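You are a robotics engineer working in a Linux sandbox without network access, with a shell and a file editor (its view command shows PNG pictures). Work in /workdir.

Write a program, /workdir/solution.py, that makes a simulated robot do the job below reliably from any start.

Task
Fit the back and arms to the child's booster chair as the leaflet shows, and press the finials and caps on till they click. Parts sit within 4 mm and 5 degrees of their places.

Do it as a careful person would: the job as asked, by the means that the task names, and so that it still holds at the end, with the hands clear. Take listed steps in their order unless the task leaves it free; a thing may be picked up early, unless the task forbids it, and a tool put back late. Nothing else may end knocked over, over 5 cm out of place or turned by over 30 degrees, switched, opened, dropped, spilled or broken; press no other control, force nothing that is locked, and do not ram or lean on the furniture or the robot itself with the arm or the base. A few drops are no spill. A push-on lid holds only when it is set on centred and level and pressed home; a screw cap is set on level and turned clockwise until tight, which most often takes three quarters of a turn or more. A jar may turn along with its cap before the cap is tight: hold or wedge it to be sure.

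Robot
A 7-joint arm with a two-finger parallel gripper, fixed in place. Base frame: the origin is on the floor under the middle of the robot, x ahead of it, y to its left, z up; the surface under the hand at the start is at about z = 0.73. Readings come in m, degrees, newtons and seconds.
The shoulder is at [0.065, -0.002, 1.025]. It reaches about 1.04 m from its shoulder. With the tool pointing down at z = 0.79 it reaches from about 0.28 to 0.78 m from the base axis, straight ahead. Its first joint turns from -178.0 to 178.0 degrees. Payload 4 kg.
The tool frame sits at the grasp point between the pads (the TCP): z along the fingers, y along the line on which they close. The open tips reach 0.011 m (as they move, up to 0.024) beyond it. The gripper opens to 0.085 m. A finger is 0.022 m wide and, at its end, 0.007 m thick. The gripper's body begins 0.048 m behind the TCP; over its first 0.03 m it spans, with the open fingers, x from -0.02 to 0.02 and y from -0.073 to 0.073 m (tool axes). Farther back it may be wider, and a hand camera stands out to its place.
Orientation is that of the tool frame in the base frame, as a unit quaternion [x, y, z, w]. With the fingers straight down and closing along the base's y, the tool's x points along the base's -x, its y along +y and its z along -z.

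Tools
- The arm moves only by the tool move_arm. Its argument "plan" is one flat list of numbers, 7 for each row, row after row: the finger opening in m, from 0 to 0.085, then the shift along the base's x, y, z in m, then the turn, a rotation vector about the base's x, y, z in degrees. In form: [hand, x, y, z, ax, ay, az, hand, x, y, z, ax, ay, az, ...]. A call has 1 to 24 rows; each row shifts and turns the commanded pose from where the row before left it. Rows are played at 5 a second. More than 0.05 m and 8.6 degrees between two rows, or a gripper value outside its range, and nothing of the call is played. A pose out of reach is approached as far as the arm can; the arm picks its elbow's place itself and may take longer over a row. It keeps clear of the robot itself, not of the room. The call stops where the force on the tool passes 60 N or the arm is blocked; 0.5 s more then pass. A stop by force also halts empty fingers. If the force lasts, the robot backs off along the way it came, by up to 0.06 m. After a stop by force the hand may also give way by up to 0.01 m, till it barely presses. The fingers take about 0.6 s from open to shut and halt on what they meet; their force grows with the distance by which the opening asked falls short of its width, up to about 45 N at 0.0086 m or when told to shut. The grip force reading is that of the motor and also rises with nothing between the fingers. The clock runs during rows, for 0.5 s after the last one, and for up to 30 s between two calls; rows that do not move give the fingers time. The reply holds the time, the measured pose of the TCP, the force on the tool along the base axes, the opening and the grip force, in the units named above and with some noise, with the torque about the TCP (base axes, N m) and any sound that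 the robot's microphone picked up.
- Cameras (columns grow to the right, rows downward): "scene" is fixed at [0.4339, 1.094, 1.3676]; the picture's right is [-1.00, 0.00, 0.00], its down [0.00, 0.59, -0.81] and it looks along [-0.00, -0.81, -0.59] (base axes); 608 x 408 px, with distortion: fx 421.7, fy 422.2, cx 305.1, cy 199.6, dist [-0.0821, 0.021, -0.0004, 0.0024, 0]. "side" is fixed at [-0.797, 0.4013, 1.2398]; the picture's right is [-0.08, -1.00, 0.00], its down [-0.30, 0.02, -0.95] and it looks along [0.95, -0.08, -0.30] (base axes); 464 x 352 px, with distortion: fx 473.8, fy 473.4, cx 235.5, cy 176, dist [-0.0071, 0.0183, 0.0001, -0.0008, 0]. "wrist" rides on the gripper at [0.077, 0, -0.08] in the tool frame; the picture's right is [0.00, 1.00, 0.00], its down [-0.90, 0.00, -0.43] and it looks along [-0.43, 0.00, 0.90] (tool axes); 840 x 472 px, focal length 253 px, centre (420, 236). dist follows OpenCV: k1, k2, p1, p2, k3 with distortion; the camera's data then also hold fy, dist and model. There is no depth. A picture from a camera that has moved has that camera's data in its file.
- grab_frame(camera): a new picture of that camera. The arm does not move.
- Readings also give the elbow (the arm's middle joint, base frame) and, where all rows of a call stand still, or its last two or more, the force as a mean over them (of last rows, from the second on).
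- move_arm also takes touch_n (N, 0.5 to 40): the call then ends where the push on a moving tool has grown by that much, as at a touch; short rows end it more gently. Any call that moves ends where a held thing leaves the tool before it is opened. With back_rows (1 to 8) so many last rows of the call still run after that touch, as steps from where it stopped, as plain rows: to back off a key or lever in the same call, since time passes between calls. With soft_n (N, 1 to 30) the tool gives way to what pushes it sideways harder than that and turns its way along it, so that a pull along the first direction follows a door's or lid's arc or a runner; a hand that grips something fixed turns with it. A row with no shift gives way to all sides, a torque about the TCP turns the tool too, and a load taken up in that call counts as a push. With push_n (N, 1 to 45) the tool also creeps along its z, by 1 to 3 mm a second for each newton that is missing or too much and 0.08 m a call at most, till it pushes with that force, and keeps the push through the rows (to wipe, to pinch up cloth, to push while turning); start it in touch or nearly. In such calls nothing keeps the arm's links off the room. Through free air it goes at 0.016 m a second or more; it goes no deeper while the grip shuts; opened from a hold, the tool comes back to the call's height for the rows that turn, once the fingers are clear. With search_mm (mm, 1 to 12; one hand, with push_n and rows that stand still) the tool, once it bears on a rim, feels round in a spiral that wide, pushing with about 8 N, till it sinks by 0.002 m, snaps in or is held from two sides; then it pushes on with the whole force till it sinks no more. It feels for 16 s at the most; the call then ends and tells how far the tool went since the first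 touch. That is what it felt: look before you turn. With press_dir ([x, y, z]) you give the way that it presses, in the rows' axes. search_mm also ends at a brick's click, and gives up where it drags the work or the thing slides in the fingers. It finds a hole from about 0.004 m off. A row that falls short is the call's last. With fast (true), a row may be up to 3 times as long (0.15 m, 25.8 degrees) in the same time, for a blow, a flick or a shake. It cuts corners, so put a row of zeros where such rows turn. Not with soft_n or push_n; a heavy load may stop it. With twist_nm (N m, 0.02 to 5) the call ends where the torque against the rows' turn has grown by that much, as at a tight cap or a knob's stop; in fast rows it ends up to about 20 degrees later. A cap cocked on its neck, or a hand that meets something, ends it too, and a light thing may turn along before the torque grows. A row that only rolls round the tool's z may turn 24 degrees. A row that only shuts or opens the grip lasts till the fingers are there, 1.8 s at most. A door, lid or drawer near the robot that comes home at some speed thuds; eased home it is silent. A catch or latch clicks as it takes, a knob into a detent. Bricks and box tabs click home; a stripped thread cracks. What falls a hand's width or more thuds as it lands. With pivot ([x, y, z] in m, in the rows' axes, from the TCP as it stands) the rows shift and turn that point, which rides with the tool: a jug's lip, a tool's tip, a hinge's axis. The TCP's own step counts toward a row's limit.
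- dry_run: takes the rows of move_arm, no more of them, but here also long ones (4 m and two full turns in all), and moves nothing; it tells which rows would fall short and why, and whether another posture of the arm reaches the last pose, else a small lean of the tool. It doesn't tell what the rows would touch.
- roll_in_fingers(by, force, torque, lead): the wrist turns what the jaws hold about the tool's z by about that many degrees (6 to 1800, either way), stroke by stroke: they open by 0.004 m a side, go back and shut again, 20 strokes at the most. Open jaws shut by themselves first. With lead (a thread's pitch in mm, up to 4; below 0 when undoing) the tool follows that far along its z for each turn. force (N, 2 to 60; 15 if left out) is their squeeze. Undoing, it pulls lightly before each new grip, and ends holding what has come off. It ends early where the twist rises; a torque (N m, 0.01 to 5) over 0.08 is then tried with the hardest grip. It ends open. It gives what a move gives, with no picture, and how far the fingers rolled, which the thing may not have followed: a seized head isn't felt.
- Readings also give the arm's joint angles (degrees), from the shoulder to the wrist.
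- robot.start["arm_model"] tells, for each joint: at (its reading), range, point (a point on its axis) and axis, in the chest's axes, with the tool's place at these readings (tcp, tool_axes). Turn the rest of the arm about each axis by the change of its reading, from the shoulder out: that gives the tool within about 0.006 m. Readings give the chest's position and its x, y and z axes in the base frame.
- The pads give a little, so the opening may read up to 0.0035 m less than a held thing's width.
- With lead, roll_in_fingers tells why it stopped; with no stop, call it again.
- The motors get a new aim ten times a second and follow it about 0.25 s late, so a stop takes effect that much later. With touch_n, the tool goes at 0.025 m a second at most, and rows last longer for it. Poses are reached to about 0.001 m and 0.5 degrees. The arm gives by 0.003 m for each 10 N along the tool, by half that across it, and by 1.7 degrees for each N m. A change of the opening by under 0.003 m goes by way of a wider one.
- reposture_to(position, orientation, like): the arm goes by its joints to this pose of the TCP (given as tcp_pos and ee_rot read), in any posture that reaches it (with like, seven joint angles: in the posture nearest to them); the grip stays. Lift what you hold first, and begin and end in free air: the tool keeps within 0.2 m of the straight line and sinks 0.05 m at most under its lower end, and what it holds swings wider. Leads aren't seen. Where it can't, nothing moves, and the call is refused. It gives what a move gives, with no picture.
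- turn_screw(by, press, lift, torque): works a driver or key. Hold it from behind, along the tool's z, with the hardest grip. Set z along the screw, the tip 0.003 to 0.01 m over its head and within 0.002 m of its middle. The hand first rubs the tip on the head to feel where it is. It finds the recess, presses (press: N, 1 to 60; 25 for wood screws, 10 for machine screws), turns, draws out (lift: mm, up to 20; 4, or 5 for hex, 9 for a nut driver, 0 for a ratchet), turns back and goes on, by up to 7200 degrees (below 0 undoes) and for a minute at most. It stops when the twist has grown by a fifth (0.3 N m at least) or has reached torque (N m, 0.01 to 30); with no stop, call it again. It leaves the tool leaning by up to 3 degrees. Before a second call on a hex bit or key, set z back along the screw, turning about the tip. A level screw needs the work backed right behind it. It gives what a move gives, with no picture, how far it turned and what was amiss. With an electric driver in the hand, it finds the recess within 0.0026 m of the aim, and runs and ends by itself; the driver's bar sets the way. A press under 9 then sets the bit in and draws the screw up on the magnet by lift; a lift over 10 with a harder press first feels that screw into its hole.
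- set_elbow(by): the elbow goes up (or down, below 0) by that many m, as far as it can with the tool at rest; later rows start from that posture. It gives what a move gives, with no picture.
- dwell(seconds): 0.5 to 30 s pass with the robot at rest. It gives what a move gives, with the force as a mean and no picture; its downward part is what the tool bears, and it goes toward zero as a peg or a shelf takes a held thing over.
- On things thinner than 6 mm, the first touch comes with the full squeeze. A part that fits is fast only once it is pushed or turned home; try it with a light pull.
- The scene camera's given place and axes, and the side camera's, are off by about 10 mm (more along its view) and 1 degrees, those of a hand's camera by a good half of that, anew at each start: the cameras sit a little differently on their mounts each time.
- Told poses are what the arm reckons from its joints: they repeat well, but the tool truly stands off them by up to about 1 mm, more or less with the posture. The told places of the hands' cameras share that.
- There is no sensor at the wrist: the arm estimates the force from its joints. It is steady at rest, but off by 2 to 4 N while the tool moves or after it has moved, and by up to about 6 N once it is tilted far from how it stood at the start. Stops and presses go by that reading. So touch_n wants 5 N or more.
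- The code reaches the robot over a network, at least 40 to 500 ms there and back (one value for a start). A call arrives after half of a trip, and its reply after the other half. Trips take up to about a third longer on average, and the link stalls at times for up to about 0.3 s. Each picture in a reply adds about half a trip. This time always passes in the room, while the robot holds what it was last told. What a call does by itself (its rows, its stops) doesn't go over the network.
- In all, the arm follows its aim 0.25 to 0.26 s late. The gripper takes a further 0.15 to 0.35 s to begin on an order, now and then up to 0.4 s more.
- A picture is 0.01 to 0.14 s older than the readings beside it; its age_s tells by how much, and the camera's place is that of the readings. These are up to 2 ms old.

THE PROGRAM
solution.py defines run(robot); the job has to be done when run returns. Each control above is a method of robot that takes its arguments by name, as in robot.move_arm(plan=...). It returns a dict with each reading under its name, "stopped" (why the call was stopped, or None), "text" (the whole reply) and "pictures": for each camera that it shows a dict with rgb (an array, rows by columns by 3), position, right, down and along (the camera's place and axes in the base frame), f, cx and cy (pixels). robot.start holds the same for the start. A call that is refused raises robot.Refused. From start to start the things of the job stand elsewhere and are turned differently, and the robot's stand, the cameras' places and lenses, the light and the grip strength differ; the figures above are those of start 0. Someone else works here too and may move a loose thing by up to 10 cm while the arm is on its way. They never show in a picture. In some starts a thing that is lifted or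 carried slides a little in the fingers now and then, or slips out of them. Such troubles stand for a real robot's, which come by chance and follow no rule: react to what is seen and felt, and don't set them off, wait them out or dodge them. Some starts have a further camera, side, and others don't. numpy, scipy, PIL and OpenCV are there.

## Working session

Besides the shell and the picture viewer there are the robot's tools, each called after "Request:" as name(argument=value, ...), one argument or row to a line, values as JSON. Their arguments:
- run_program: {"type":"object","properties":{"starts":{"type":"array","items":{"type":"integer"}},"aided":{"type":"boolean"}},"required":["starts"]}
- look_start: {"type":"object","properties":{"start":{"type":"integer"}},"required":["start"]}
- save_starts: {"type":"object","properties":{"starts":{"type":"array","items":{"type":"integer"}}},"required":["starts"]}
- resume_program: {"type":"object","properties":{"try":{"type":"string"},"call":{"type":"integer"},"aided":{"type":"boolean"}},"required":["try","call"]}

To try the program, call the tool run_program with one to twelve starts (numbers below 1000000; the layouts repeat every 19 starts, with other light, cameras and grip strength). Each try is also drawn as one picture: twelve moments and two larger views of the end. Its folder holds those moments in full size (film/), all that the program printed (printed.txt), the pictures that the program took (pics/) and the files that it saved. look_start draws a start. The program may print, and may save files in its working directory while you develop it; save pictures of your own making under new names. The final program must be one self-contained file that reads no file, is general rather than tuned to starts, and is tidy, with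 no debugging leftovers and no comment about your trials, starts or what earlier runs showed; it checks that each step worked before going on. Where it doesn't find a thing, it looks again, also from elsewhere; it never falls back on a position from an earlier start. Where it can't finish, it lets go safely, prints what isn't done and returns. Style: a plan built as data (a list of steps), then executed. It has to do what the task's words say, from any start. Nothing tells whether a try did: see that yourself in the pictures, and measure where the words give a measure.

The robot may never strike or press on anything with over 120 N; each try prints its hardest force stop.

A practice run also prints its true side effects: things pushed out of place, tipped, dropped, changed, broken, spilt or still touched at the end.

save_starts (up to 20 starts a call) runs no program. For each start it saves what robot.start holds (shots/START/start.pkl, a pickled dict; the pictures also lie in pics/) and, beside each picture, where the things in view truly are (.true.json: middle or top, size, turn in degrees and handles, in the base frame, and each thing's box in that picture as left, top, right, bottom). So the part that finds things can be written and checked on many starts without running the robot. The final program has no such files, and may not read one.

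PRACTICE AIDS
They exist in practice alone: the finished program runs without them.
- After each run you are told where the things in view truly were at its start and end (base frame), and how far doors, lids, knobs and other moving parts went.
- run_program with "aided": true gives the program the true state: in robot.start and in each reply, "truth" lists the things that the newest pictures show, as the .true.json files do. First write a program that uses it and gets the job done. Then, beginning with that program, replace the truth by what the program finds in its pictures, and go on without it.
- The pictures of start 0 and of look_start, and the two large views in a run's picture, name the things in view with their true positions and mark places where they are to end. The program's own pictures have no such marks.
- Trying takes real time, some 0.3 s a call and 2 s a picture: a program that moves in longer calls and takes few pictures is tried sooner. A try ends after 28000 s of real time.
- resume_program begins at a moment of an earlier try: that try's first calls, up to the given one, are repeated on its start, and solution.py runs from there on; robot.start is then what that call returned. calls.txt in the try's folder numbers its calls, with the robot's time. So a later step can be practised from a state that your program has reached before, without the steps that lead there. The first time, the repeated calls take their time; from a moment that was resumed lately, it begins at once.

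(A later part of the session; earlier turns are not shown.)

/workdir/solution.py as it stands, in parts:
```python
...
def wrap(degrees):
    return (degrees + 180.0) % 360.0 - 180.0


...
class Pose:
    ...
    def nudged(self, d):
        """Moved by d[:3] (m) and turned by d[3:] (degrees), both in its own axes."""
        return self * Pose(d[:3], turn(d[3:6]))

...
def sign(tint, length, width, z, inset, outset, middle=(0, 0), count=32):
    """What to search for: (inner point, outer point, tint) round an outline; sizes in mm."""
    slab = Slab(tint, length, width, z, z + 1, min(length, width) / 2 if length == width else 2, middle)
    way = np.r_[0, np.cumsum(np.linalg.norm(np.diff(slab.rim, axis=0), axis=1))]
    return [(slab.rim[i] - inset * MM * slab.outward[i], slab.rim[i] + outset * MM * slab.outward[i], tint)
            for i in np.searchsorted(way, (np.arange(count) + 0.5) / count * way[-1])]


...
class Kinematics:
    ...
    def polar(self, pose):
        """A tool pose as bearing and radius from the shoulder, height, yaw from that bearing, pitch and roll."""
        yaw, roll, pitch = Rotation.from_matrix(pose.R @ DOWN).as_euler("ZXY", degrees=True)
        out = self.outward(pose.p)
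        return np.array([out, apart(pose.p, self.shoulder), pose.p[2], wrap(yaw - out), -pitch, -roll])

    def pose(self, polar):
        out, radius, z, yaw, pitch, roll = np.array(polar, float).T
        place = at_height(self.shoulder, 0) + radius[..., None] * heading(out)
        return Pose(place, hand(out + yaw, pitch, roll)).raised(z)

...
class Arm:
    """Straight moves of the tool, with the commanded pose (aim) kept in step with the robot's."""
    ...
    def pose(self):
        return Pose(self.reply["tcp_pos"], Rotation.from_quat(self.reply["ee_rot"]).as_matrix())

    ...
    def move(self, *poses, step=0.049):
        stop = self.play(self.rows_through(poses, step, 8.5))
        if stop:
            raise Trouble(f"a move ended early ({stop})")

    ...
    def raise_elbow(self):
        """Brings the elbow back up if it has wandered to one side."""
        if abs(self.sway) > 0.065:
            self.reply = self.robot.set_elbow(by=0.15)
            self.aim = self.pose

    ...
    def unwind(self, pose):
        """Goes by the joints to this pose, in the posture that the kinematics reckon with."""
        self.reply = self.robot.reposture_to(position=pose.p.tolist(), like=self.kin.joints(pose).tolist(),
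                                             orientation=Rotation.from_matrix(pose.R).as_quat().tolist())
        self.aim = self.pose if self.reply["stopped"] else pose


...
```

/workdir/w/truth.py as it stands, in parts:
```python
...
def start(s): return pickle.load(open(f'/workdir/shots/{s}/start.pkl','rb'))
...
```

```bash
cd /workdir && cat src/g_plan.py; cat src/c_parts.py; cat w/tail.py | head -120
```

```text
# --------------------------------------------------------------------------- choosing grasps and ways

TIP_GAP = 0.0015
DETOURS = np.array([(reach * np.sin(a), reach * np.cos(a), rise) for rise in (0, 0.025, 0.06, 0.1, 0.15, 0.2, 0.26)
                    for reach, count in ((0, 1), (0.05, 8), (0.12, 8), (0.22, 8))
                    for a in np.arange(count) * np.pi / 4])[1:]


# A way to move a thing: where it lands, the tool in its axes before and after the fingers shut, and what it lands in.
Choice = namedtuple("Choice", "cost thing target grasp hold grip host", defaults=[None] * 6)
NO_WAY = Choice(np.inf)


def cheapest(choices):
    return min(choices, key=lambda choice: choice.cost, default=NO_WAY)


def sight_lines(tools, point):
    """The directions from the hand's camera to the point at these tool poses, in the tool's axes."""
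    return unit(np.einsum("...ij,...i->...j", tools.R, point - tools.p) - CAMERA)


class Planner:
    """Weighs ways to handle things; with unrest it varies its grasps, so as not to repeat one that has failed."""

    def __init__(self, world, kin):
        self.world, self.kin, self.unrest, self.chance = world, kin, 0.0, np.random.default_rng(0)

    def strain(self, poses, rise):
        """How awkward these tool poses are for the arm, also when raised; infinite if out of reach."""
        slack = np.minimum(self.kin.slack(poses), self.kin.slack(poses.raised(rise)))
        strain = 3 * (1 - np.minimum(slack, 1)) ** 2 + (self.kin.joints(poses)[6] / 130) ** 2 + 9 * (1 + poses.R[..., 2, 2])
        return np.where(slack > 0, strain, np.inf)

    def cost(self, poses, opening, rise, ignoring=(), wanted=True):
        """The strain, and how tight it is for the open hand on its way down to these poses."""
        cost, body = np.where(wanted, self.strain(poses, rise), np.inf), hand_balls(opening)
        body, fine = body[body[:, 2] < fingertip(opening) - 0.01], np.isfinite(cost)
        if fine.any():
            stops = (poses[fine].raised(dz) for dz in (0, 0.02, 0.04, 0.065))
            gaps = np.min([self.world.clearance(stop.carry(body), ignoring) for stop in stops], axis=0)
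            cost[fine] += np.where(gaps > 0.002, (np.maximum(0.01 - gaps, 0) / 0.003) ** 2, np.inf)
        return cost + self.unrest * (self.chance.random(cost.shape) - 0.5)

    def over_floor(self, poses, grip):
        """These tool poses, lifted till the fingertips clear what is under them."""
        half = grip.opening / 2 + 0.005
        tips = [[x, y, fingertip(grip.width), 0] for x in (-0.011, 0.011) for y in (-half, half)]
        tips = poses.carry(np.array(tips))[..., :3]
        lift = np.maximum((self.world.floor(tips) + TIP_GAP - tips[..., 2]).max(-1), 0)
        return poses.shifted(lift[..., None] * (UP - poses.R[..., 2, 1:2] * poses.R[..., 1]))

    def picks(self, thing, rough=False):
        """The ways to take the thing as it lies: for each grip, their costs and the tool in the thing's axes."""
        if isinstance(thing.host, Arm):
            grip, holds = thing.host.held_by, gather([thing.place.inverse()])
            return [(grip, np.zeros(1), holds, holds)] if rough or not grip.rough else []
        grips = [grip for grip in thing.kind.grips if rough or not grip.rough]
        picks = [pick for grip in grips for pick in self.picks_by(grip, thing)]
        if rough and not picks:
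            return [pick for grip in grips for pick in self.picks_by(grip.narrowed(), thing)]
        return picks

    def picks_by(self, grip, thing):
        aimed = thing.pose * thing.kind.spins[None] * grip.grasps[:, None]
        poses, slope = self.over_floor(aimed, grip), abs(aimed.R[..., 2, :])
        corner = [0.011, 0 if thing.kind.round else -grip.width / 2, fingertip(grip.width) - grip.depth]
        bite = slope @ corner - (poses.p - aimed.p)[..., 2]
        costs = self.cost(poses, grip.opening, 0.05, wanted=(bite > 0.002) & (slope[..., 1] < 0.51))
        costs += grip.costs[:, None] + 40 * slope[..., 1] ** 2
        ways = np.nonzero(costs.min(1) < np.inf)[0]
        if len(ways):
            best = ways, costs[ways].argmin(1)
            holds = (thing.kind.spins[best[1]] * grip.holds[ways]).shifted((poses.p - aimed.p)[best] @ thing.pose.R)
            yield grip, costs[best], thing.pose.inverse() * poses[best], holds

    def choose(self, thing, picks, target, rise):
        """The best of the picks for setting the thing down at the target, with its foot in the camera's sight."""
        choices, spins = [], thing.kind.spins
        foot = target(np.vstack([thing.kind.balls[:4, :3] + 0.029 * UP, 0.009 * heading(np.arange(0, 360, 45))]))
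        hiders = self.world.hiders(thing, self.world.seat) + [0, 0, 0, 0.002]
        for grip, costs, grasps, holds in picks:
            poses = target * spins[None] * holds[:, None]
            lifted = self.over_floor(poses, grip)
            level = (abs(poses.R[..., 2, 1]) < 0.27) & (norm(lifted.p - poses.p) < 0.006)
            costs = costs[:, None] + self.cost(lifted, grip.opening, rise, [thing], level) + 40 * poses.R[..., 2, 1] ** 2
            if target.lean < 45:
                _, down, along = np.moveaxis(sight_lines(poses, target.p) @ CAMERA_AXES, -1, 0)
                costs += 20 * (down < -0.75 * along)
            for at in zip(*np.nonzero(costs < costs.min() + 8)):
                costs[at] += 8 * behind(hiders, poses[at](CAMERA), foot).mean()
            way, spin = np.unravel_index(costs.argmin(), costs.shape)
            choices.append(Choice(costs.min(), thing, target * spins[spin], grasps[way], holds[way], grip))
        return cheapest(choices)

    def direct(self, thing, target):
        """The best way to bring the thing straight to its place on the chair."""
        return self.choose(thing, self.picks(thing), target, thing.kind.stages[0])

    def pressing(self, thing):
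        """The best pose of the shut fingers on top of the thing."""
        top = at_height(thing.middle, thing.pose(thing.kind.solids[0].top)[2])
        yaw, pitch = (v.ravel() for v in np.meshgrid(np.arange(-150, 151, 30), (0, 10, 20)))
        R = hand(self.kin.outward(top) + yaw, pitch)
        tools = Pose(top - fingertip(0.0) * R[..., 2], R)
        return tools[self.cost(tools, 0.0, 0.03, [thing]).argmin()]

    def free_spots(self, thing, rest):
        """Poses with room round them at which the thing may lie, the handiest first."""
        yaws = range(0, 360, 30) if rest.period else (0,)
        side, radius, yaw = (v.ravel() for v in np.meshgrid(np.arange(-60, 61, 3), np.arange(0.38, 0.69, 0.025), yaws))
        side = side + self.kin.outward(self.world.seat.pose.p)
        middle = rest.pose(thing.kind.middle) * [1, 1, 0]
        spots = Pose.flat(at_height(self.kin.shoulder, TABLE) + radius[:, None] * heading(side), side + yaw)
        poses = spots * rest.pose.shifted(-middle)
        room = self.world.room(poses.carry(thing.kind.balls), [thing])
        costs = apart(spots.p, thing.middle) / 0.1 + (0.04 - room) / 0.005 + abs(radius - 0.55) / 0.1
        order = [i for i in np.argsort(costs) if room[i] > 0.012]
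        while order:
            yield poses[order[0]]
            order = [i for i in order if apart(spots.p[i], spots.p[order[0]]) > 0.05 or yaw[i] != yaw[order[0]]]

    def parking(self, thing, picks, target):
        """The best way to set the thing down in the rack or on the table so that it can go on from there to the target."""
        if not picks:
            return NO_WAY
        choices, before, rack, balls = [], (thing.pose, thing.host), self.world.rack, thing.kind.balls
        holes = [pose for host, pose in self.world.free_holes(thing.kind, exact=True)
                 if host is rack and self.world.gaps(pose.carry(balls), np.ones(len(balls)), [thing, rack]) > 0.005]
        for host, spots in [(rack, holes)] + [(None, self.free_spots(thing, rest)) for rest in thing.kind.rests[:2]]:
            tried = 0
            for spot in islice(spots, 60):
                choice = self.choose(thing, picks, spot, thing.kind.stages[0] if host else 0.03)
                if choice.cost < np.inf:
                    thing.put(spot, host)
                    onward = self.direct(thing, target).cost
                    thing.put(*before)
                    choices.append(choice._replace(cost=choice.cost + min(onward, 40) + tried / 4, host=host))
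                    tried += 1
                    if tried > min(4 * cheapest(choices).cost - 8, 30):
                        break
        return cheapest(choices)

    def access(self, thing):
        """The cost of taking the part if no other loose part were there."""
        with self.world.imagining(less=[t for t in self.world.spare() if t is not thing]):
            return min((costs.min() for _, costs, *_ in self.picks(thing, rough=True)), default=np.inf)

    def blocker(self, thing):
        """A loose part that keeps the hand from the thing; None if moving parts would not help."""
        others = [t for t in self.world.spare() if t is not thing]
        others.sort(key=lambda t: t.distance(thing.balls[:, :3]).min())
        for count in range(min(len(others), 8) + 1):
            with self.world.imagining(less=others[:count]):
                if self.picks(thing, rough=True):
                    return others[count - 1] if count else None
        return None

    def viewpoints(self, point):
        """Tool poses from which the camera sees the point from all sides, each as near as there is room for."""
        body, hidden = hand_balls(0.0), self.world.hiders() * [1, 1, 1, 0.9]
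        hidden = hidden[norm(hidden[:, :3] - point) > hidden[:, 3] + 0.005]
        body_off_camera = body[norm(body[:, :3] - CAMERA) > body[:, 3] + 0.02] + [0, 0, 0, 0.008]
        grid = np.meshgrid((0.17, 0.23, 0.3), (42, 55, 68), range(-120, 121, 30), (0, 20, 40))
        far, steep, yaw, pitch = (v.ravel() for v in grid)
        level, height = far * np.cos(np.radians(steep)), far * np.sin(np.radians(steep))
        out, poses = self.kin.outward(point), []
        for side in out + np.array([180, 120, 60, 0, -60, -120]):
            eyes = point + np.outer(level, heading(side)) + np.outer(height, UP)
            tools = Pose(eyes, hand(out + yaw, pitch)) * Pose(-CAMERA)
            rays = sight_lines(tools, point)
            right, down, along = (rays @ CAMERA_AXES).T
            costs = self.strain(tools, 0.0) + far / 0.02 + steep / 6 + (1 - along) * 6
            wanted = (abs(right) < 1.2 * along) & (abs(down) < 0.7 * along) & np.isfinite(costs)
            wanted &= ~behind(body_off_camera, CAMERA, CAMERA + rays) & ~behind(hidden, point, eyes)
            wanted[wanted] = self.world.clearance(tools[wanted].carry(body)) > 0.025
            if wanted.any():
                poses.append(tools[np.where(wanted, costs, np.inf).argmin()])
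        return poses

    def free_way(self, thing, shifts, fixed):
        """How many of these shifts a thing has room for; the seat needn't mind loose parts, apart from the fixed ones."""
        world, balls = self.world, thing.balls
        movable = [t for t in world.spare() if thing is world.seat and t.host is None and t not in fixed]
        if thing is world.seat:
            balls = np.pad(thing.pose(PLANK.rim) * [1, 1, 0] + (TABLE + 0.008) * UP, ((0, 0), (0, 1)))
        balls, ground = balls + np.pad(shifts, ((0, 0), (0, 1)))[:, None], world.ground
        inland = np.minimum(ground.chart.read(ground.edge, balls) + 0.016, ground.chart.read(ground.clutter, balls))
        room = world.gaps(balls, inland, [thing, *world.guests(thing), *movable])
        return np.cumprod(room >= min(room[0] - 0.002, 0.035 if thing.kind is ARMREST else 0.006)).sum()

    def shoves(self, thing, length, wanted=lambda way: True, fixed=()):
        """The ways to push or drag a thing that lies flat on the table by this length, or as far as there is room."""
        world, frame = self.world, thing.level
        if thing.host or abs(frame.local(thing.balls[:, :3])[:, 2]).max() > 0.03:
            return
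        for hook in thing.kind.hooks:
            start = self.cost(frame * hook.tools, hook.opening, 0.05, [thing]) + hook.risk
            if start.min() == np.inf or (hook.handle and not world.standing_at(frame * hook.handle)):
                continue
            tools, start, ways = frame * hook.tools[start < np.inf], start[start < np.inf], heading(frame.yaw + hook.ways)
            for way in filter(wanted, ways):
                shifts = np.outer(np.arange(0, length + 0.005, 0.005), way)
                shifts = shifts[:self.free_way(thing, shifts, fixed)]
                poses = Pose.flat(shifts, 0 * shifts[:, 0])[:, None] * tools[None]
                costs = np.maximum.accumulate(self.cost(poses, hook.opening, 0.05, [thing, *world.guests(thing)]))
                costs = np.maximum(costs, start) + (0 if hook.handle else 50 * (1 - way @ ways[0]))
                step, tool = np.unravel_index((costs - np.arange(len(shifts))[:, None]).argmin(), costs.shape)
                if step > 1:
                    grasp = thing.pose.inverse() * tools[tool]
                    yield Choice(costs[step, tool], thing, thing.pose.shifted(shifts[step]), grasp, grip=hook)

    def drawing(self, thing, length):
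        """The best way to bring the thing this much nearer to the robot, or as much as there is room for."""
        inward = unit((self.kin.shoulder - thing.pose.p) * [1, 1, 0])
        return cheapest(choice._replace(cost=choice.cost + abs(length - (choice.target.p - thing.pose.p) @ inward) / 0.005)
                        for choice in self.shoves(thing, 1.05 * length, lambda way: way @ inward > 0.6))

    def freeing(self, thing):
        """The best way to shift the part, or the seat beside it, so that the hand can get at the part."""
        world, choices = self.world, []
        away = thing.middle - world.seat.pose.p
        for choice in [*self.shoves(thing, 0.07), *self.shoves(world.seat, 0.08, lambda way: way @ away < 0.05, [thing])]:
            before = choice.thing.pose
            choice.thing.put(choice.target)
            choices.append(choice._replace(cost=choice.cost + self.access(thing) + self.too_far() / 0.01))
            choice.thing.put(before)
        return cheapest(choices)

    def trail(self, target):
        """The seat halfway to this pose and at it."""
        return [Thing(SEAT, Pose(p, target.R)) for p in np.linspace(self.world.seat.pose.p, target.p, 3)[1:]]

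    def in_way(self, target):
        """A loose part that the seat would run into on its way to this pose, or None."""
        seats = [self.world.seat, *self.trail(target)]
        for thing in self.world.spare():
            now, *later = ((seat.distance(thing.balls[:, :3]) - thing.balls[:, 3]).min() for seat in seats)
            if thing.host is None and min(later) < min(now - 0.002, 0.015):
                return thing
        return None

    def too_far(self):
        """How much nearer the seat has to be for the arm to reach all its places."""
< truncated lines 245-343 >
...height, bite); one that has fallen is taken across a waist (width, height)."""
    shape = Lathe(WHITE, profile)
    width, middle = 2 * shape.r.max() / MM, shape.balls[:, 2].mean() / MM
    signs = sign(1.2 * PALE + 2 * LIGHT, np.ptp(shape.z) / MM, width, width / 2, width / 2 - 1, 6, count=28)
    grips = [Grip(*grip, LEANS + (-30, -45, -60), above=above)]
    grips += [Grip(across, z, 8, ACROSS, rough=True, risk=((z - middle) / 40) ** 2) for across, z in waists]
    ends = hooks(Slab(None, np.ptp(shape.z) / MM, width, 0, width, 1), width - 2, (0, 180), 0.0)
    return Kind(name, [shape], rims=rims, rests=[Rest(signs, 180, lying(shape, 90))], grips=grips, hooks=ends,
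                stages=(42, 29), slides=slides)


def knob(name, shape, grip, tint):
    signs = sign(tint, grip[0], grip[0], grip[1], 7, 10, count=8)
    return Kind(name, [shape], [Ring(0, 0, 0, 10.5, face=-1)], stages=(28, 16), slides=(5,),
                rests=[Rest(signs, 0), Rest(signs, 45, lying(shape, 90)), Rest(signs, 0, lying(shape, 180))],
                grips=[Grip(*grip, LEANS + (-30, -45)), Grip(*grip, LEANS[:3], (-7, 7), rough=True),
                       Grip(*grip, (-60, -90, 90, -120, -150, 150), rough=True)])


BACK_POST = peg("back post", POST_FOOT + [(75, 7.6), (151, 7.6), (151.01, 5), (192.5, 5), (197, 2.6)],
                (15, 140, 10), [(15, 95), (22.6, 35), (15, 130), (12, -11), (10, 180)],
                [Ring(0, 0, 75, 23.8, DARK, 75), Ring(0, 0, 75, 15.2, LIGHT, 75)])
ARM_POST = peg("arm post", POST_FOOT + [(75, 5), (95.6, 5), (99.6, 2.7)],
               (10, 87, 8), [(22.6, 35), (12, -10), (10, 88)], above=78)
SPINDLE = peg("spindle", [(-20, 3), (-18, 4), (0, 4.1), (18, 5.9), (30, 6.8), (55, 7.1), (70, 6.8), (110, 5.3), (145, 4.1),
                          (152, 4), (162.7, 1.8)],
              (9.2, 136, 10), [(14, 58), (12, 20), (11, 105), (8, -12), (8.2, 150)], slides=())
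SPINDLE_TAPER = 0.08
FINIAL = knob("finial", Lathe(RED, [(0, 7.6), (2, 9.6), (5, 10.6), (10, 11.1), (14, 10.7), (17, 9.6), (19.5, 7.3),
                                    (21, 3.5)]), (22, 10, 7), 2.5 * RED)
CAP = knob("cap", Lathe(DARK, [(0, 10.4), (12, 10.5), (15, 9), (16.5, 4)]), (21, 9, 6), 1.8 * DARK)
BOARD = Slab(LIGHT, 195, 29.3, 0, 11.7, 9.4)
ARMREST = Kind("armrest", [BOARD], [Ring(81.7, 0, 12, 15.2), Ring(-68.1, 0, 12, 10.2)],
               rims=[Ring(81.7, 0, 12, 18.5), Ring(-68.1, 0, 12, 14.3)],
               rests=[Rest(sign(3 * LIGHT, 195, 29, 12, 6, 6, count=40), 180)],
               grips=[Grip(30, 6, 4, LEANS, (5, 20, -12, -30, -50)), Grip(30, 6, 4, LEANS, (5, 20, -12), (180,), risk=1),
                      Grip(30, 6, 4, LEANS, (-30, -50), (180,), risk=20),
                      Grip(30, 6, 4, LEANS + (40,), (50, 75, -75, -40), (0, 180), rough=True)],
               hooks=hooks(BOARD, 10, (90, 270)) + hooks(BOARD, 10, (0, 180), 0.012),
               spins=(0,), stages=(138, 126, 85, 68, 48, 29, 16))
RAIL = Kind("crest rail", [Slab(RED, 248.5, 19, 1.2, 33.5, 5.7, solid=True)],
            [Ring(x, 0, 34, 9.7) for x in (-108, 108)] + [Ring(36 * i, 0, 1, 9.7, face=-1) for i in range(-3, 4)],
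            rests=[Rest(sign(2.5 * RED, 249, 19, 24, 8, 16, count=40), 180),
                   Rest(sign(2.5 * RED, 249, 33, 14, 8, 12, count=40), 180, Pose([0, 0.0173, 0.0095], turn([90, 0, 0]))),
                   Rest(sign(2.5 * RED, 249, 19, 24, 8, 16, count=40), 180, Pose([0, 0, 0.0347], turn([180, 0, 0])))],
            grips=[Grip(20, 22, 10, LEANS, (0, 25, -25, -50), rolls=(0, 14, -14, 22, -22)),
                   Grip(20, 22, 10, LEANS, (-70, -100), rough=True)],
            spins=(0, 180), stages=(62, 50, 34, 16), slides=(6, 12))
PLANK, CUSHION = Slab(LIGHT, 258.4, 228.3, -46, -1, 16), Slab(PALE, 174.3, 168.3, 0, 10, 5, (0, -18.1), solid=True)
SEAT = Kind("seat", [PLANK, CUSHION],
            [Ring(36 * i, 92, 0, 15 if abs(i) == 3 else 12) for i in range(-3, 4)]
            + [Ring(x, -58, 0, 15) for x in (-108, 108)],
            rests=[Rest(sign(2.5 * PALE, 172, 171, 8, 12, 12), 90)],
            hooks=hooks(CUSHION, 8.5, range(0, 360, 90), sink=6) + hooks(PLANK, 32, range(0, 360, 90), risk=4))

# The parts in the leaflet's order, each with its place in the seat's axes.
CHAIR = [(kind, Pose.flat(np.array([x, y, z]) * MM, yaw)) for kind, row, y, z, yaw in [
    (BACK_POST, (-108, 108), 92, 0, 0), (ARM_POST, (-108, 108), -58, 0, 0), (ARMREST, (-108, 108), 9.5, 75, 90),
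    (SPINDLE, (0, -36, 36, -72, 72), 92, 0, 0), (RAIL, (0,), 92, 151, 0),
    (FINIAL, (-108, 108), 92, 185, 0), (CAP, (-108, 108), -58, 87, 0)] for x in row]
HANDLE = Grip(30, 6, 4, LEANS, (-10, -30), (0, 180))
SEAT.hooks += [Hook(place * HANDLE.grasps, 0.045, np.arange(0, 360, 30), 6, handle=place)
               for kind, place in CHAIR if kind is ARMREST]
PEGS, BARS, KNOBS = (BACK_POST, ARM_POST, SPINDLE), (ARMREST, RAIL), (FINIAL, CAP)
RACK_HOLES = [(kind, Pose([x * MM, y * MM, 0])) for kind, x, y in [
    (BACK_POST, 100, 24), (BACK_POST, 100, -24), (ARM_POST, -100, 24), (ARM_POST, -100, -24),
    (SPINDLE, 50, 24), (SPINDLE, 0, 24), (SPINDLE, -50, -24), (SPINDLE, 0, -24), (SPINDLE, 50, -24)]]
RACK = Kind("rack", [Slab(None, 237, 84, -25, 0, 2)],
            [Ring(*place.p / MM, 11 if kind is SPINDLE else 14) for kind, place in RACK_HOLES])


def first_place(kind):
    return next(place for other, place in CHAIR if other is kind)


def rack_signs(filled):
    """Pale pegs at the holes that are filled, dark mouths at the others, on a greenish board."""
    signs = sign(-8 * RED, 237, 84, 0, 8, 12, count=12)
    for (_, place), full in zip(RACK_HOLES, filled):
        if full:
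            signs += [s for z in (24, 56) for s in sign(3 * PALE, 10, 10, z, 5, 17, place.p[:2] / MM, 3)]
        else:
            signs += sign(2 * DARK, 10, 10, 0, 5, 9, place.p[:2] / MM, 4)
    return signs




# ======================= DEV TAIL (not part of the final program) =======================
import pickle, time as _time, traceback, os
np.set_printoptions(suppress=True, linewidth=200)
KINDS = {k.name: k for k in list(globals().values()) if isinstance(k, Kind)}
class Dev:
    calls = 0; pics = []; states = []; f = None; job = None; t = 0.0
def dlog(*a):
    print(f"[{Dev.calls:3d} {Dev.t:5.1f}]", *a, file=Dev.f, flush=True)
def mm(v): return np.round(np.asarray(v) * 1000, 1)
def dpose(a, b):
    """b relative to a, in a's axes: mm and degrees"""
    return np.r_[mm(a.local(b.p)), np.round(turn_between(a.R, b.R) @ a.R, 1)]
def gindex(kind, g): return next((i for i, o in enumerate(kind.grips) if o.grasps is getattr(g, "grasps", None)), None)
def snapshot(job):
    w = job.world; T = w.things
    host = lambda t: None if t.host is None else 'arm' if t.host is job.arm else T.index(t.host)
    d = dict(kin=job.kin.__dict__, mount=w.mount, aim=(job.arm.aim.p, job.arm.aim.R), opening=job.arm.opening, call=Dev.calls,
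             tool=(job.arm.pose.p, job.arm.pose.R), gap=job.arm.gap, grip=job.arm.held_by and gindex(job.held.kind, job.arm.held_by), clicks=job.arm.clicks,
             origin=job.origin and (job.origin.target.p, job.origin.target.R, job.origin.host and T.index(job.origin.host)), hold=job.hold and (job.hold.p, job.hold.R),
             things=[(t.kind.name, t.place.p, t.place.R, host(t), {k: v for k, v in t.__dict__.items() if isinstance(v, (bool, int, float, str))}) for t in T])
    return d
def planes(w, c):
    if w.shape[1] == 3: return w
    if w.min() > 0.99: return np.zeros((0, 3))
    y, x = np.nonzero(abs(w) < 0.1); k = np.linalg.lstsq(np.column_stack([-(x * 0.004 + c[0]), -(y * 0.004 + c[1]), np.ones(len(x))]), w[y, x], rcond=None)[0]
    return k[None]
def restore(job, d, ground):
    w = job.world; w.mount = d['mount']; w.things[:] = [Thing(KINDS[n], Pose(p, R)) for n, p, R, h, x in d['things']]
    for t, (n, p, R, h, x) in zip(w.things, d['things']):
        t.host = None if h is None else job.arm if h == 'arm' else w.things[h]; t.__dict__.update(x)
    w.seat = next(iter(w.all(SEAT)), None); w.rack = next(iter(w.all(RACK)), None)
    job.arm.held_by = job.held and job.held.kind.grips[d.get("grip") or 0]; job.hold = Pose(*d['hold']) if d.get('hold') else job.held and job.held.place
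    job.width = d['gap']; w.tidy = False; job.arm.clicks = d.get('clicks', 0)
    if d.get('origin'): p, R, h = d['origin']; job.origin = Choice(0, job.held, Pose(p, R), host=None if h is None else w.things[h])
    if ground:
        G = w.ground = Ground.__new__(Ground); G.walls, G.edge, G.clutter, c, G.beyond = ground; G.walls = job.kin.walls = planes(G.walls, c); G.shoulder = job.kin.shoulder; G.chart = Chart([], c + 0.7, 0.7, 0.004)
    job.arm.aim = Pose(*d['aim']); job.arm.opening = d['opening']
def stash(b):
    with open('dev.bin', 'ab') as f: at = f.tell(); f.write(b.tobytes())
    return at, len(b)
def dump():
    G = Dev.job.world.ground
    pickle.dump(dict(pics=Dev.pics, states=Dev.states, ground=G and (G.walls, G.edge, G.clutter, G.chart.corner, G.beyond)), open('dev.pkl', 'wb'))
class Spy:
    def __init__(s, robot): s.r = robot; s.start = robot.start; s.Refused = robot.Refused
    def __getattr__(s, name):
        def call(**k):
            Dev.calls += 1
            r = getattr(s.r, name)(**k); Dev.t = r.get('time', Dev.t)
            if name == 'grab_frame':
                Dev.pics.append(dict(cam={a: b for a, b in r['pictures'][k['camera']].items() if a != 'rgb'}, camera=k['camera'], state=snapshot(Dev.job),
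                                     png=stash(cv2.imencode('.png', np.asarray(r['pictures'][k['camera']]['rgb']))[1]), truth=r.get('truth'),
                                     tool=(r.get('tcp_pos'), r.get('ee_rot'), r.get('finger_gap'))))
                dlog('PIC', len(Dev.pics) - 1, k['camera'])
            else:
                ex = [l.replace('the force on the tool changed by as much as was asked', 'TOUCH')[:140] for l in r['text'].splitlines() if not l.startswith(('time', 'tcp', 'ee_', 'force', 'wrist_t', 'finger', 'joint', 'elbow', 'chest', 'mean'))]
                o = {a: b for a, b in k.items() if a not in ('plan', 'position', 'orientation', 'like')}
                P = Pose(r['tcp_pos'], Rotation.from_quat(r['ee_rot']).as_matrix())
                dlog(' ', name[:4], len(k.get('plan', [])) // 7, o or '', np.round(Dev.job.kin.polar(P), 4)[1:3], np.round(Dev.job.kin.polar(P)[[0, 3, 4, 5]]).astype(int), 'F', r['force'], 'T', r['wrist_torque'], 'gap', mm(r['finger_gap']), 'elb', int(1000 * (np.array(r['elbow']) - Dev.job.kin.shoulder) @ heading(bearing(Dev.job.kin.wrist(P)) + 90)), *ex)
            return r
        return call
_Fit = Fit.__init__
def _fit(self, kind, guess, views, *a, **k):
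    _Fit(self, kind, guess, views, *a, **k)
    if Dev.f and (len(views) == 1 or Dev.states[-1]['name'] == 'verify') and Dev.job.world.ground and not Dev.quiet and not (k.get('frame') and Dev.job.held):
        dlog('    fit', getattr(kind, 'name', 'chair'), len(views), f"sup {self.support:.2f} ends {self.ends:.2f} n {self.count}", dpose(guess, self.pose), f"lean {self.pose.lean:.1f}")
Fit.__init__ = _fit; Dev.quiet = False
NAMES = {'back post': 'back post', 'arm post': 'arm post', 'spindle': 'spindle', 'armrest': 'chair armrest', 'crest rail': 'rail', 'finial': 'finial', 'cap': 'cap'}
def describe(t, short=0):
    c = t.pose((t.kind.balls[:, :3].min(0) + t.kind.balls[:, :3].max(0)) / 2); T = [u for p in Dev.pics[-1:] for u in p['truth'] or [] if NAMES[t.kind.name] in u['name']]
    u = min(T, key=lambda u: norm(u['centre'] - c), default=None); true = f"e{norm(u['centre'] - c) * 1000:.0f} t{u['tilt']}" if u else ''
    return true if short else f"{t.kind.name} {np.round(c, 3)} lean {t.pose.lean:.0f} {t.host and t.host.kind.name} TRUE {true}"
def _hush(cls, name):
    f = getattr(cls, name)
    def g(*a, **k):
        was, Dev.quiet = Dev.quiet, True
        try: r = f(*a, **k)
        finally: Dev.quiet = was
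        if not was: dlog('   ', name, r if not isinstance(r, Thing) else describe(r))
        if name == 'find_fallen' and 0: dlog('       ', a[1].name, *[f"{f.support:.2f}/{f.count} l{f.pose.lean:.0f} {describe(Thing(t.kind, f.pose, t.host), 1)} |" for t, f in sorted(a[0].debug, key=lambda x: -(x[1].support - 0.55) * x[1].count)[:4]])
        return r
    setattr(cls, name, g)
for _n in ('find_loose', 'find_rack', 'find_seat', 'find_fallen'): _hush(World, _n)
_ch = Fitter.check_held
def _check_held(self, *a, **k):
    t = self.held; before = t.pose; fit = _ch(self, *a, **k); pads = self.arm.pose.nudged([0, 0, 0.014, 0, 0, 0]); g = before.local(pads.p)
    dlog('    held', t.kind.name, f"sup {fit.support:.2f} ends {fit.ends:.2f} n {fit.count} pads", mm((t.pose(g) - pads.p) @ pads.R), 'origin', mm((t.pose.p - before.p) @ pads.R), np.round(turn_between(before.R, t.pose.R) @ pads.R, 1), f"lean {t.pose.lean:.1f} z {t.pose.p[2]:.4f}")
    T = Dev.pics[-1]['truth']
    if T and (S := [u for u in T if 'seat' in u['name']]):
        c = t.pose((t.kind.balls[:, :3].min(0) + t.kind.balls[:, :3].max(0)) / 2); off = self.world.seat.pose.p - 0.017 * UP - S[0]['centre']
        u = min(T, key=lambda u: norm(u['centre'] + off - c)); dlog('       true-held', mm((u['centre'] + off - c) @ pads.R), 'tilt', u['tilt'])
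    return fit
Fitter.check_held = _check_held
def _trace(name):
    f = getattr(Fitter, name)
    def g(self, *a, **k):
        show = lambda x: x.name if isinstance(x, Kind) else x.kind.name if isinstance(x, Thing) else f"cost {x.cost:.1f} {x.thing.kind.name} {x.grip and gindex(x.thing.kind, x.grip)} {x.host and x.host.kind.name}" if isinstance(x, Choice) else '' if isinstance(x, (Pose, View, list)) else x
        Dev.states.append(dict(name=name, step=Dev.step, **snapshot(self)))
        dlog('==', name, f"(state {len(Dev.states) - 1})", *map(show, a))
        try: return f(self, *a, **k)
        except Trouble as e: dlog('!! ', name, e); raise
    setattr(Fitter, name, g)
for _n in ('survey', 'fit', 'take', 'lower', 'press', 'let_go', 'verify', 'shove', 'rearrange', 'search', 'recover', 'finish', 'look_closely', 'push_home', 'give_up', 'draw_seat_near', 'lay_out', 'set_down'):
    if hasattr(Fitter, _n): _trace(_n)
_play = Arm.play
def _play_dropping(self, rows, **o):
    if Dev.drop is None or not self.held_by: return _play(self, rows, **o)
    if Dev.drop == 99:
        if len(rows) < 5 or o: return _play(self, rows, **o)
        Dev.drop = len(rows) - int(Dev.rng.integers(1, 4))
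    if Dev.drop >= len(rows):
        Dev.drop -= len(rows); return _play(self, rows, **o)
    k, Dev.drop = Dev.drop, None; rows = list(rows[:k + 3])
    if len(rows) > 24: _play(self, rows[:10], **o); rows, k = rows[10:], k - 10
    dlog('   FORCED DROP')
    self.reply = self.robot.move_arm(plan=[float(v) for i, r in enumerate(rows) for v in (self.opening if i < k else self.gap + 0.008, *r)] + [self.gap + 0.008] + [0.0] * 6)
    self.aim = self.pose; self.held_by = None
    raise Slipped('forced drop')
```

```bash
cd /workdir && head -30 runs/052_start253/dev.txt | cut -c1-220; head -8 runs/052_start253/printed.txt; echo; head -12 runs/052_start253/calls.txt | cut -c1-330; grep -l "no way there" runs/*/printed.txt
```

```text
[  0   0.0] == survey (state 0)
[  1   0.0] PIC 0 scene
[  2   0.0] PIC 1 wrist
[  3   0.0] PIC 2 side
[  4   1.6]   move 2  [0.3303 1.0705] [  8 172   0   0] F [0.3, 1.0, -0.6] T [-0.1, 0.23, -0.13] gap 85.0 elb 219
[  5   3.6]   set_ 0 {'by': 0.15} [0.3301 1.0701] [  8 172   0   0] F [0.9, -0.1, -0.6] T [0.01, 0.11, 0.06] gap 85.0 elb 80 out of reach, approached as far as the arm can: row 1
[  6   7.8]   move 11  [0.33 1.07] [ 55 172   0   0] F [0.9, 0.2, -0.2] T [0.04, 0.3, -0.04] gap 85.0 elb 237
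[  7   7.8] == recover (state 1)
[  8   8.7]   move 1  [0.3298 1.07  ] [ 55 172   0   0] F [1.4, -0.4, 0.0] T [0.06, 0.37, 0.03] gap 85.0 elb 236
[  9  10.2]   move 5  [0.3302 1.1604] [ 55 172   0   0] F [-0.7, -0.2, 0.6] T [0.14, 0.09, -0.21] gap 85.0 elb 223
[  9  10.2] == survey (state 2)
[ 10  10.2] PIC 3 scene
[ 11  10.2] PIC 4 wrist
[ 12  10.2] PIC 5 side
[ 13  11.9]   move 2  [0.3298 1.0696] [ 55 172   0   0] F [-0.4, 0.1, 0.4] T [0.03, 0.25, 0.17] gap 85.0 elb 245
[ 14  12.9]   set_ 0 {'by': 0.15} [0.3298 1.0699] [ 55 172   0   0] F [-0.6, 0.8, 0.4] T [-0.14, -0.04, 0.0] gap 85.0 elb 238 out of reach, approached as far as the arm can: row 1
[ 15  14.7]   move 6  [0.3302 1.0701] [ 55 172   0   0] F [-0.1, 0.5, 0.7] T [-0.24, 0.18, 0.01] gap 85.0 elb 238
[ 16  14.7] == recover (state 3)
[ 17  15.6]   move 1  [0.3302 1.0701] [ 55 172   0   0] F [-0.2, 0.8, 0.3] T [-0.31, 0.16, 0.0] gap 85.0 elb 238
[ 18  17.2]   move 5  [0.3303 1.1605] [ 55 172   0   0] F [-1.4, -0.3, -0.1] T [-0.07, -0.14, -0.08] gap 85.0 elb 220
[ 18  17.2] == survey (state 4)
[ 19  17.2] PIC 6 scene
[ 20  17.2] PIC 7 wrist
[ 21  17.2] PIC 8 side
[ 22  18.8]   move 2  [0.3299 1.0693] [ 55 172   0   0] F [-1.8, -0.2, 0.6] T [0.1, -0.08, 0.01] gap 85.0 elb 242
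[ 23  19.8]   set_ 0 {'by': 0.15} [0.3299 1.0695] [ 55 172   0   0] F [-1.7, 0.6, -0.2] T [-0.05, -0.07, 0.02] gap 85.0 elb 242 out of reach, approached as far as the arm can: row 1
[ 24  21.5]   move 6  [0.3299 1.0695] [ 55 172   0   0] F [-1.3, 1.2, 0.4] T [-0.16, -0.16, -0.21] gap 85.0 elb 242
[ 25  34.2]   repo 0  [0.3304 1.0698] [55  0  0  0] F [-0.9, 0.2, 0.5] T [-0.1, -0.01, 0.03] gap 85.0 elb -8
[ 26  35.7]   move 4  [0.4107 1.0801] [35  0 15  0] F [-0.3, 1.6, 1.2] T [-0.38, 0.11, 0.01] gap 0.0 elb -4
[ 27  35.7] PIC 9 wrist
Trying to find the parts: it found no way there; nothing moved.
Trying to find the parts: it found no way there; nothing moved.
Trying to fit the armrest at 108 mm: forced drop.
Trying to fit the armrest at 108 mm: no armrest was found.
Trying to fit the armrest at 108 mm: no armrest was found.
Trying to fit the armrest at 108 mm: no armrest was found.
GAVE UP at step 8 667.9

1 0.1 s grab_frame
2 0.3 s grab_frame
3 0.5 s grab_frame
4 1.6 s move_arm
5 3.6 s set_elbow
6 7.8 s move_arm
7 8.7 s move_arm
8 10.2 s move_arm
9 10.3 s grab_frame
10 10.6 s grab_frame
11 10.8 s grab_frame
12 11.9 s move_arm
runs/031_start143/printed.txt
runs/052_start253/printed.txt
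```

```bash
cd /workdir && sed -n 120,200p w/tail.py; sed -n 240,330p src/g_plan.py
```

```text
    raise Slipped('forced drop')
Arm.play = _play_dropping; Dev.drop = None
def begin(robot, resume=None):
    Dev.f = open('dev.txt', 'w'); Dev.step = 0
    if resume:
        D = pickle.load(open(f'/workdir/runs/{resume[0]}/dev.pkl', 'rb')); d = D['states'][resume[1]]
        Kinematics.__init__ = lambda s, st: s.__dict__.update(d['kin']); Dev.calls = d['call']; Dev.step = d['step']
    Dev.job = job = Fitter(Spy(robot))
    if resume: restore(job, d, D['ground'])
    return job
def dev_run(robot, resume=None, last=99, drops=0.0, kinds=None):
    job = begin(robot, resume); rng = np.random.default_rng(int(next(iter(robot.start['pictures'].values()))['rgb'].sum()) % 100000 if robot.start.get('pictures') else 0)
    global TRIES; TRIES = 4
    try:
        if resume and len(resume) > 2: job.recover()
        for Dev.step in range(Dev.step, min(len(PLAN), last + 1)):
            step = PLAN[Dev.step]; Dev.drop = None
            if step.arguments and rng.random() < drops and (kinds is None or step.arguments[0] in kinds): Dev.rng = rng; Dev.drop = 99 if rng.random() < 0.6 else int(rng.integers(1, 14))
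            if not attempt(job, step._replace(action=getattr(Fitter, step.action.__name__))):
                job.give_up(); print('GAVE UP at step', Dev.step, Dev.t); break
        else: print('finished', Dev.t)
    except Exception as e:
        dlog(traceback.format_exc()); print('CRASH at step', Dev.step, Dev.t, repr(e))
    finally: dump()
                return thing
        return None

    def too_far(self):
        """How much nearer the seat has to be for the arm to reach all its places."""
        seat = self.world.seat.pose
        places = [(kind, place) for kind, place in CHAIR if not self.world.standing_at(seat * place)]
        for length in np.arange(0, 0.25, 0.005):
            nearer = seat.shifted(-length * heading(self.kin.outward(seat.p)))
            tools = [(nearer * place * kind.spins[None] * kind.grips[0].holds[:, None], kind.stages[0])
                     for kind, place in places]
            if all(self.kin.slack(poses.raised(rise))[(poses.R[..., 2, 2] < -0.93)].max() > 0.15 for poses, rise in tools):
                return length
        return 0.0


class Route:
    """The quickest clear way for the hand (body, as balls) from start to goal, by up to two detour points.

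    Its legs are straight in polar poses; rows are shorter where it is tight."""

    def __init__(self, world, kin, start, goal, body, ignoring=()):
        self.world, self.kin, self.body, self.ignoring = world, kin, body, ignoring
        self.ends = gather([start, goal])
        self.gaps, self.least = world.clearance(self.ends.carry(body), ignoring), min(0.0, *kin.slack(self.ends)) - 0.01
        first, last = kin.polar(start), kin.polar(goal)
        for self.margin in (0.016, 0.007):
            for stops in self.ways(first, last):
                legs = [self.leg(a, b) for a, b in zip(stops, stops[1:])]
                if all(legs):
                    self.rows = [pose for leg in legs for pose in leg + leg[-1:]][:-1]
                    return
        raise NoWay("there is no clear way")

    def ways(self, first, last):
        """The stops of ways that look clear at a few places, the quickest first."""
        yield [first, last]
        a, b = self.detours(first), self.detours(last)
        out, home = (self.length(end, vias) + 1.5 * (np.arange(len(vias)) > 0) for end, vias in ((first, a), (last, b)))
        lengths = (out[:, None] + self.length(a[:, None], b[None]) + home).ravel()
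        order = np.argsort(lengths)
        order = order[self.kin.slack(self.kin.pose((a[:, None] + b[None]).reshape(-1, 6)[order] / 2)) > self.least]
        for batch in range(0, min(len(order), 6000), 150):
            pairs = np.column_stack(np.unravel_index(order[batch:batch + 150], (len(a), len(b))))
            for i, j in pairs[self.looks_clear(a[pairs[:, 0]], b[pairs[:, 1]])]:
                yield [first, *(vias[k] for vias, k in ((a, i), (b, j)) if k > 0), last]

    def detours(self, end):
        """One end of the way and the points round it; the hand may come upright there, and leans out where it must."""
        kin, vias = self.kin, end + np.pad(DETOURS * [np.degrees(1 / end[1]), 1, 1], ((0, 0), (0, 3)))
        if norm(end[4:]) > 24:
            vias = np.vstack([vias, vias * [1, 1, 1, 1, 0, 0]])
        for _ in range(4):
            vias[norm(kin.wrist(kin.pose(vias))) > kin.upper + kin.fore - 0.015, 4:] += 7 * heading(end[3])[:2]
        return np.vstack([end, vias[self.looks_clear(np.tile(end, (len(vias), 1)), vias)]])

    def looks_clear(self, a, b):
        left = np.arange(len(a))
        for share in (0.5, 0.2, 0.8, 1.0, 0.35, 0.65, 0.1, 0.9):
            if len(left):
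                left = left[self.room(a[left] + share * (b[left] - a[left])) >= 0]
        return left

    def room(self, polars):
        """The clearance at these poses; below zero where it is less than is wanted there."""
        poses = self.kin.pose(polars)
        wanted = np.minimum(self.margin, (self.gaps - 0.002 + 0.15 * norm(poses.p[:, None] - self.ends.p)).min(1))
        clear = self.world.clearance(poses.carry(self.body), self.ignoring)
        return np.where((clear >= wanted) & (self.kin.slack(poses) > self.least), np.maximum(clear, 0), -1)

    @staticmethod
    def length(a, b):
        """How many rows a leg takes at full speed."""
        d, radius = b - a, (a[..., 1] + b[..., 1]) / 2
        shift = np.hypot(np.radians(d[..., 0]) * radius, norm(d[..., 1:3]))
        return np.maximum(shift / 0.046, np.hypot(d[..., 0] + d[..., 3], norm(d[..., 4:])) / 8.0)

    def leg(self, a, b):
        rows = self.length(a, b)
        shares = np.linspace(0, 1, int(5 * rows) + 2)
        clear = self.room(a + np.outer(shares, b - a))
        if clear.min() < 0:
            return None
        pace = np.cumsum(np.r_[0, np.maximum(1, 0.025 / np.maximum(clear[1:], 0.006))]) * shares[1] * rows
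        shares = np.interp(np.linspace(0, pace[-1], int(pace[-1]) + 2)[1:], pace, shares)
        return list(self.kin.pose(a + np.outer(shares, b - a)))
```

```bash
cd /workdir && cat w/build.sh; head -12 runs/031_start143/dev.txt | cut -c1-200; cat > w/exp_face.py <<'EOF'


def run(robot):
    arm = Arm(robot); kin = arm.kin
    print('range', np.round(robot.start['arm_model']['range']).tolist())
    print('start', robot.start['joint angles'], np.round(kin.polar(arm.aim), 2))
    now = kin.polar(arm.aim); outward = 55
    arm.move(kin.pose([now[0], 0.33, 1.07, *now[3:]])); print(arm.reply['joint angles'], arm.sway)
    arm.raise_elbow(); print(arm.reply['joint angles'], arm.sway)
    arm.move(*kin.pose([[now[0] + a, 0.33, 1.07, *now[3:]] for a in np.linspace(0, wrap(outward - now[0]), 6)]))
    print(arm.reply['joint angles'], arm.sway)
    goal = kin.pose([outward, 0.33, 1.07, 0, 0, 0])
    for i in range(4):
        try:
            arm.unwind(goal); print('ok', arm.reply['joint angles'], arm.reply['time']); break
        except robot.Refused as e:
            print('refused', e)
            q7 = arm.reply['joint angles'][6]
            arm.move(arm.aim.nudged([0, 0, 0, 0, 0, -np.sign(q7) * 45])); print('rolled', arm.reply['joint angles'], arm.sway)
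EOF
cat src/*.py w/exp_face.py > solution.py
```

```text
#!/bin/bash
# usage: build.sh 'python for run(robot) body'
cd /workdir; cat src/*.py w/tail.py > solution.py
if [ -f "$1" ]; then cat "$1" >> solution.py; else printf 'def run(robot):\n    %s\n' "${1:-dev_run(robot)}" >> solution.py; fi
python3 -c "import runpy; runpy.run_path('solution.py')" && wc -l src/*.py | tail -1
[  0   0.0] == survey (state 0)
[  1   1.2]   move 1  [0.3301 1.0701] [  5 175   0   0] F [-1.1, -0.7, -0.1] T [0.18, -0.26, -0.26] gap 85.2
[  2   3.7]   set_ 0 {'by': 0.15} [0.3298 1.0702] [  5 175   0   0] F [0.2, 0.4, 0.8] T [-0.09, 0.03, -0.27] gap 85.2 out of reach, approached as far as the arm can: row 1
[  3   8.4]   move 11  [0.3303 1.0703] [ 54 174   0   0] F [-0.5, -0.6, 1.3] T [0.02, -0.1, 0.02] gap 85.2
[  4   8.4] == recover (state 1)
[  5   9.9]   move 1  [0.3303 1.0703] [ 54 175   0   0] F [-0.6, -1.1, 0.4] T [0.22, -0.03, -0.15] gap 85.2
[  6  10.9]   move 1  [0.3303 1.0703] [ 54 175   0   0] F [-0.7, -1.0, 0.9] T [0.2, -0.06, -0.12] gap 85.2
[  6  10.9] == survey (state 2)
[  7  12.4]   move 1  [0.3303 1.0703] [ 54 175   0   0] F [-0.1, -0.9, 0.7] T [0.21, 0.04, -0.1] gap 85.2
[  8  13.6]   set_ 0 {'by': 0.15} [0.3303 1.0703] [ 54 175   0   0] F [-0.3, -1.1, 0.8] T [0.28, -0.02, -0.1] gap 85.2 out of reach, approached as far as the arm can: row 1
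[  9  15.6]   move 6  [0.3301 1.0696] [ 54 175   0   0] F [-1.4, -0.7, 0.1] T [0.18, -0.21, -0.03] gap 85.2
[ 10  28.6]   repo 0  [0.3294 1.0704] [54  0  0  0] F [-0.4, -1.0, 1.3] T [0.22, -0.26, -0.16] gap 85.2
```

Request:
run_program(
  starts=[253,143],
  aided=true,
)

```text
start 253: the program ran to its end; ended at 21 s after 6 calls; force stops 0; side effects: none; picture: runs/053_start253/film.png
truly, at the start (base frame, m): booster chair seat middle [0.472, 0.514, 0.759], turned -137.0 degrees; chair back post middle [0.635, 0.344, 0.844], turned -53.0 degrees; chair back post middle [0.606, 0.382, 0.844], turned -53.0 degrees; chair arm post middle [0.476, 0.223, 0.795], turned -53.0 degrees; chair arm post middle [0.447, 0.261, 0.795], turned -53.0 degrees; chair spindle middle [0.596, 0.314, 0.826], turned -53.0 degrees; chair spindle middle [0.566, 0.352, 0.826], turned -53.0 degrees; chair spindle middle [0.556, 0.284, 0.826], turned -53.0 degrees; chair spindle middle [0.527, 0.322, 0.826], turned -53.0 degrees; chair spindle middle [0.516, 0.253, 0.826], turned -53.0 degrees; chair armrest middle [0.447, 0.769, 0.736], turned -42.0 degrees; chair armrest middle [0.325, 0.73, 0.736], turned -41.0 degrees; red crest rail middle [0.661, 0.239, 0.747], turned -135.0 degrees; red chair finial middle [0.337, 0.358, 0.741], turned -47.0 degrees; red chair finial middle [0.161, 0.53, 0.741], turned 78.0 degrees; dark armrest cap middle [0.213, 0.483, 0.738], turned 17.0 degrees
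truly, at the end (base frame, m): booster chair seat middle [0.472, 0.514, 0.759], turned -137.0 degrees; chair back post middle [0.635, 0.344, 0.844], turned -53.0 degrees; chair back post middle [0.606, 0.382, 0.844], turned -53.0 degrees; chair arm post middle [0.476, 0.223, 0.795], turned -53.0 degrees; chair arm post middle [0.447, 0.261, 0.795], turned -53.0 degrees; chair spindle middle [0.596, 0.314, 0.826], turned -53.0 degrees; chair spindle middle [0.566, 0.352, 0.826], turned -53.0 degrees; chair spindle middle [0.556, 0.284, 0.826], turned -53.0 degrees; chair spindle middle [0.527, 0.322, 0.826], turned -53.0 degrees; chair spindle middle [0.516, 0.253, 0.826], turned -53.0 degrees; chair armrest middle [0.447, 0.769, 0.736], turned -42.0 degrees; chair armrest middle [0.325, 0.73, 0.736], turned -41.0 degrees; red crest rail middle [0.661, 0.239, 0.747], turned -135.0 degrees; red chair finial middle [0.337, 0.358, 0.741], turned -47.0 degrees; red chair finial middle [0.161, 0.53, 0.741], turned 78.0 degrees; dark armrest cap middle [0.213, 0.483, 0.738], turned 17.0 degrees
range [[-175.0, 175.0], [-126.0, 126.0], [-175.0, 175.0], [2.0, 145.0], [-175.0, 175.0], [-117.0, 117.0], [-175.0, 175.0]]
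start [-110.2, -37.6, -78.2, 112.2, -37.5, 79.3, -136.9] [ 7.8100e+00  3.1000e-01  9.8000e-01  1.7219e+02 -1.1000e-01 -0.0000e+00]
[-109.7, -34.5, -73.7, 97.6, -32.9, 92.6, -142.5] 0.21968884780594333
[-111.5, -11.1, -104.4, 97.6, -11.0, 79.8, -171.1] 0.08259261995600065
[-64.9, -38.9, -69.9, 97.5, -36.4, 96.4, -137.5] 0.23794067588193654
refused it found no way there; nothing moved
rolled [-71.5, -49.8, -60.2, 97.5, -43.7, 106.8, -170.3] 0.2659093729144865
ok [-31.0, 35.3, -45.4, 120.0, -54.1, 111.7, 47.2] 21.0

start 143: the program ran to its end; ended at 22 s after 6 calls; force stops 0; side effects: none; picture: runs/053_start143/film.png
truly, at the start (base frame, m): booster chair seat middle [0.404, 0.454, 0.759], turned -43.0 degrees; chair back post middle [0.601, 0.31, 0.844], turned -47.0 degrees; chair back post middle [0.568, 0.345, 0.844], turned -47.0 degrees; chair arm post middle [0.455, 0.173, 0.795], turned -47.0 degrees; chair arm post middle [0.422, 0.208, 0.795], turned -47.0 degrees; chair spindle middle [0.564, 0.276, 0.826], turned -47.0 degrees; chair spindle middle [0.531, 0.311, 0.826], turned -47.0 degrees; chair spindle middle [0.528, 0.241, 0.826], turned -47.0 degrees; chair spindle middle [0.495, 0.276, 0.826], turned -47.0 degrees; chair spindle middle [0.492, 0.207, 0.826], turned -47.0 degrees; chair armrest middle [0.325, 0.621, 0.736], turned -43.0 degrees; chair armrest middle [0.124, 0.577, 0.736], turned 111.0 degrees; red crest rail middle [0.596, 0.193, 0.747], turned -134.0 degrees; red chair finial middle [0.191, 0.388, 0.741], turned -158.0 degrees; red chair finial middle [0.437, 0.658, 0.741], turned -84.0 degrees; dark armrest cap middle [0.195, 0.496, 0.738], turned 85.0 degrees
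truly, at the end (base frame, m): booster chair seat middle [0.404, 0.454, 0.759], turned -43.0 degrees; chair back post middle [0.601, 0.31, 0.844], turned -47.0 degrees; chair back post middle [0.568, 0.345, 0.844], turned -47.0 degrees; chair arm post middle [0.455, 0.173, 0.795], turned -47.0 degrees; chair arm post middle [0.422, 0.208, 0.795], turned -47.0 degrees; chair spindle middle [0.564, 0.276, 0.826], turned -47.0 degrees; chair spindle middle [0.531, 0.311, 0.826], turned -47.0 degrees; chair spindle middle [0.528, 0.241, 0.826], turned -47.0 degrees; chair spindle middle [0.495, 0.276, 0.826], turned -47.0 degrees; chair spindle middle [0.492, 0.207, 0.826], turned -47.0 degrees; chair armrest middle [0.325, 0.621, 0.736], turned -43.0 degrees; chair armrest middle [0.124, 0.577, 0.736], turned 111.0 degrees; red crest rail middle [0.596, 0.193, 0.747], turned -134.0 degrees; red chair finial middle [0.191, 0.388, 0.741], turned -158.0 degrees; red chair finial middle [0.437, 0.658, 0.741], turned -84.0 degrees; dark armrest cap middle [0.195, 0.496, 0.738], turned 85.0 degrees
range [[-175.0, 175.0], [-126.0, 126.0], [-175.0, 175.0], [2.0, 145.0], [-175.0, 175.0], [-117.0, 117.0], [-175.0, 175.0]]
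start [-110.3, -34.6, -70.0, 98.2, -32.5, 94.2, -138.6] [ 5.320e+00  3.200e-01  1.080e+00  1.748e+02 -2.300e-01  1.100e-01]
[-113.0, -35.5, -73.0, 97.6, -33.9, 93.5, -138.7] 0.2240449824957941
[-116.8, -9.2, -109.3, 97.8, -9.1, 79.1, -170.9] 0.06976604035522473
[-64.9, -39.4, -69.4, 97.7, -36.8, 96.6, -134.4] 0.23969672807145284
refused it found no way there; nothing moved
rolled [-71.6, -50.1, -59.6, 98.2, -44.2, 107.0, -167.4] 0.26736365666842377
ok [46.9, 3.3, -8.5, 98.8, 0.6, 77.9, -0.4] 22.2
```

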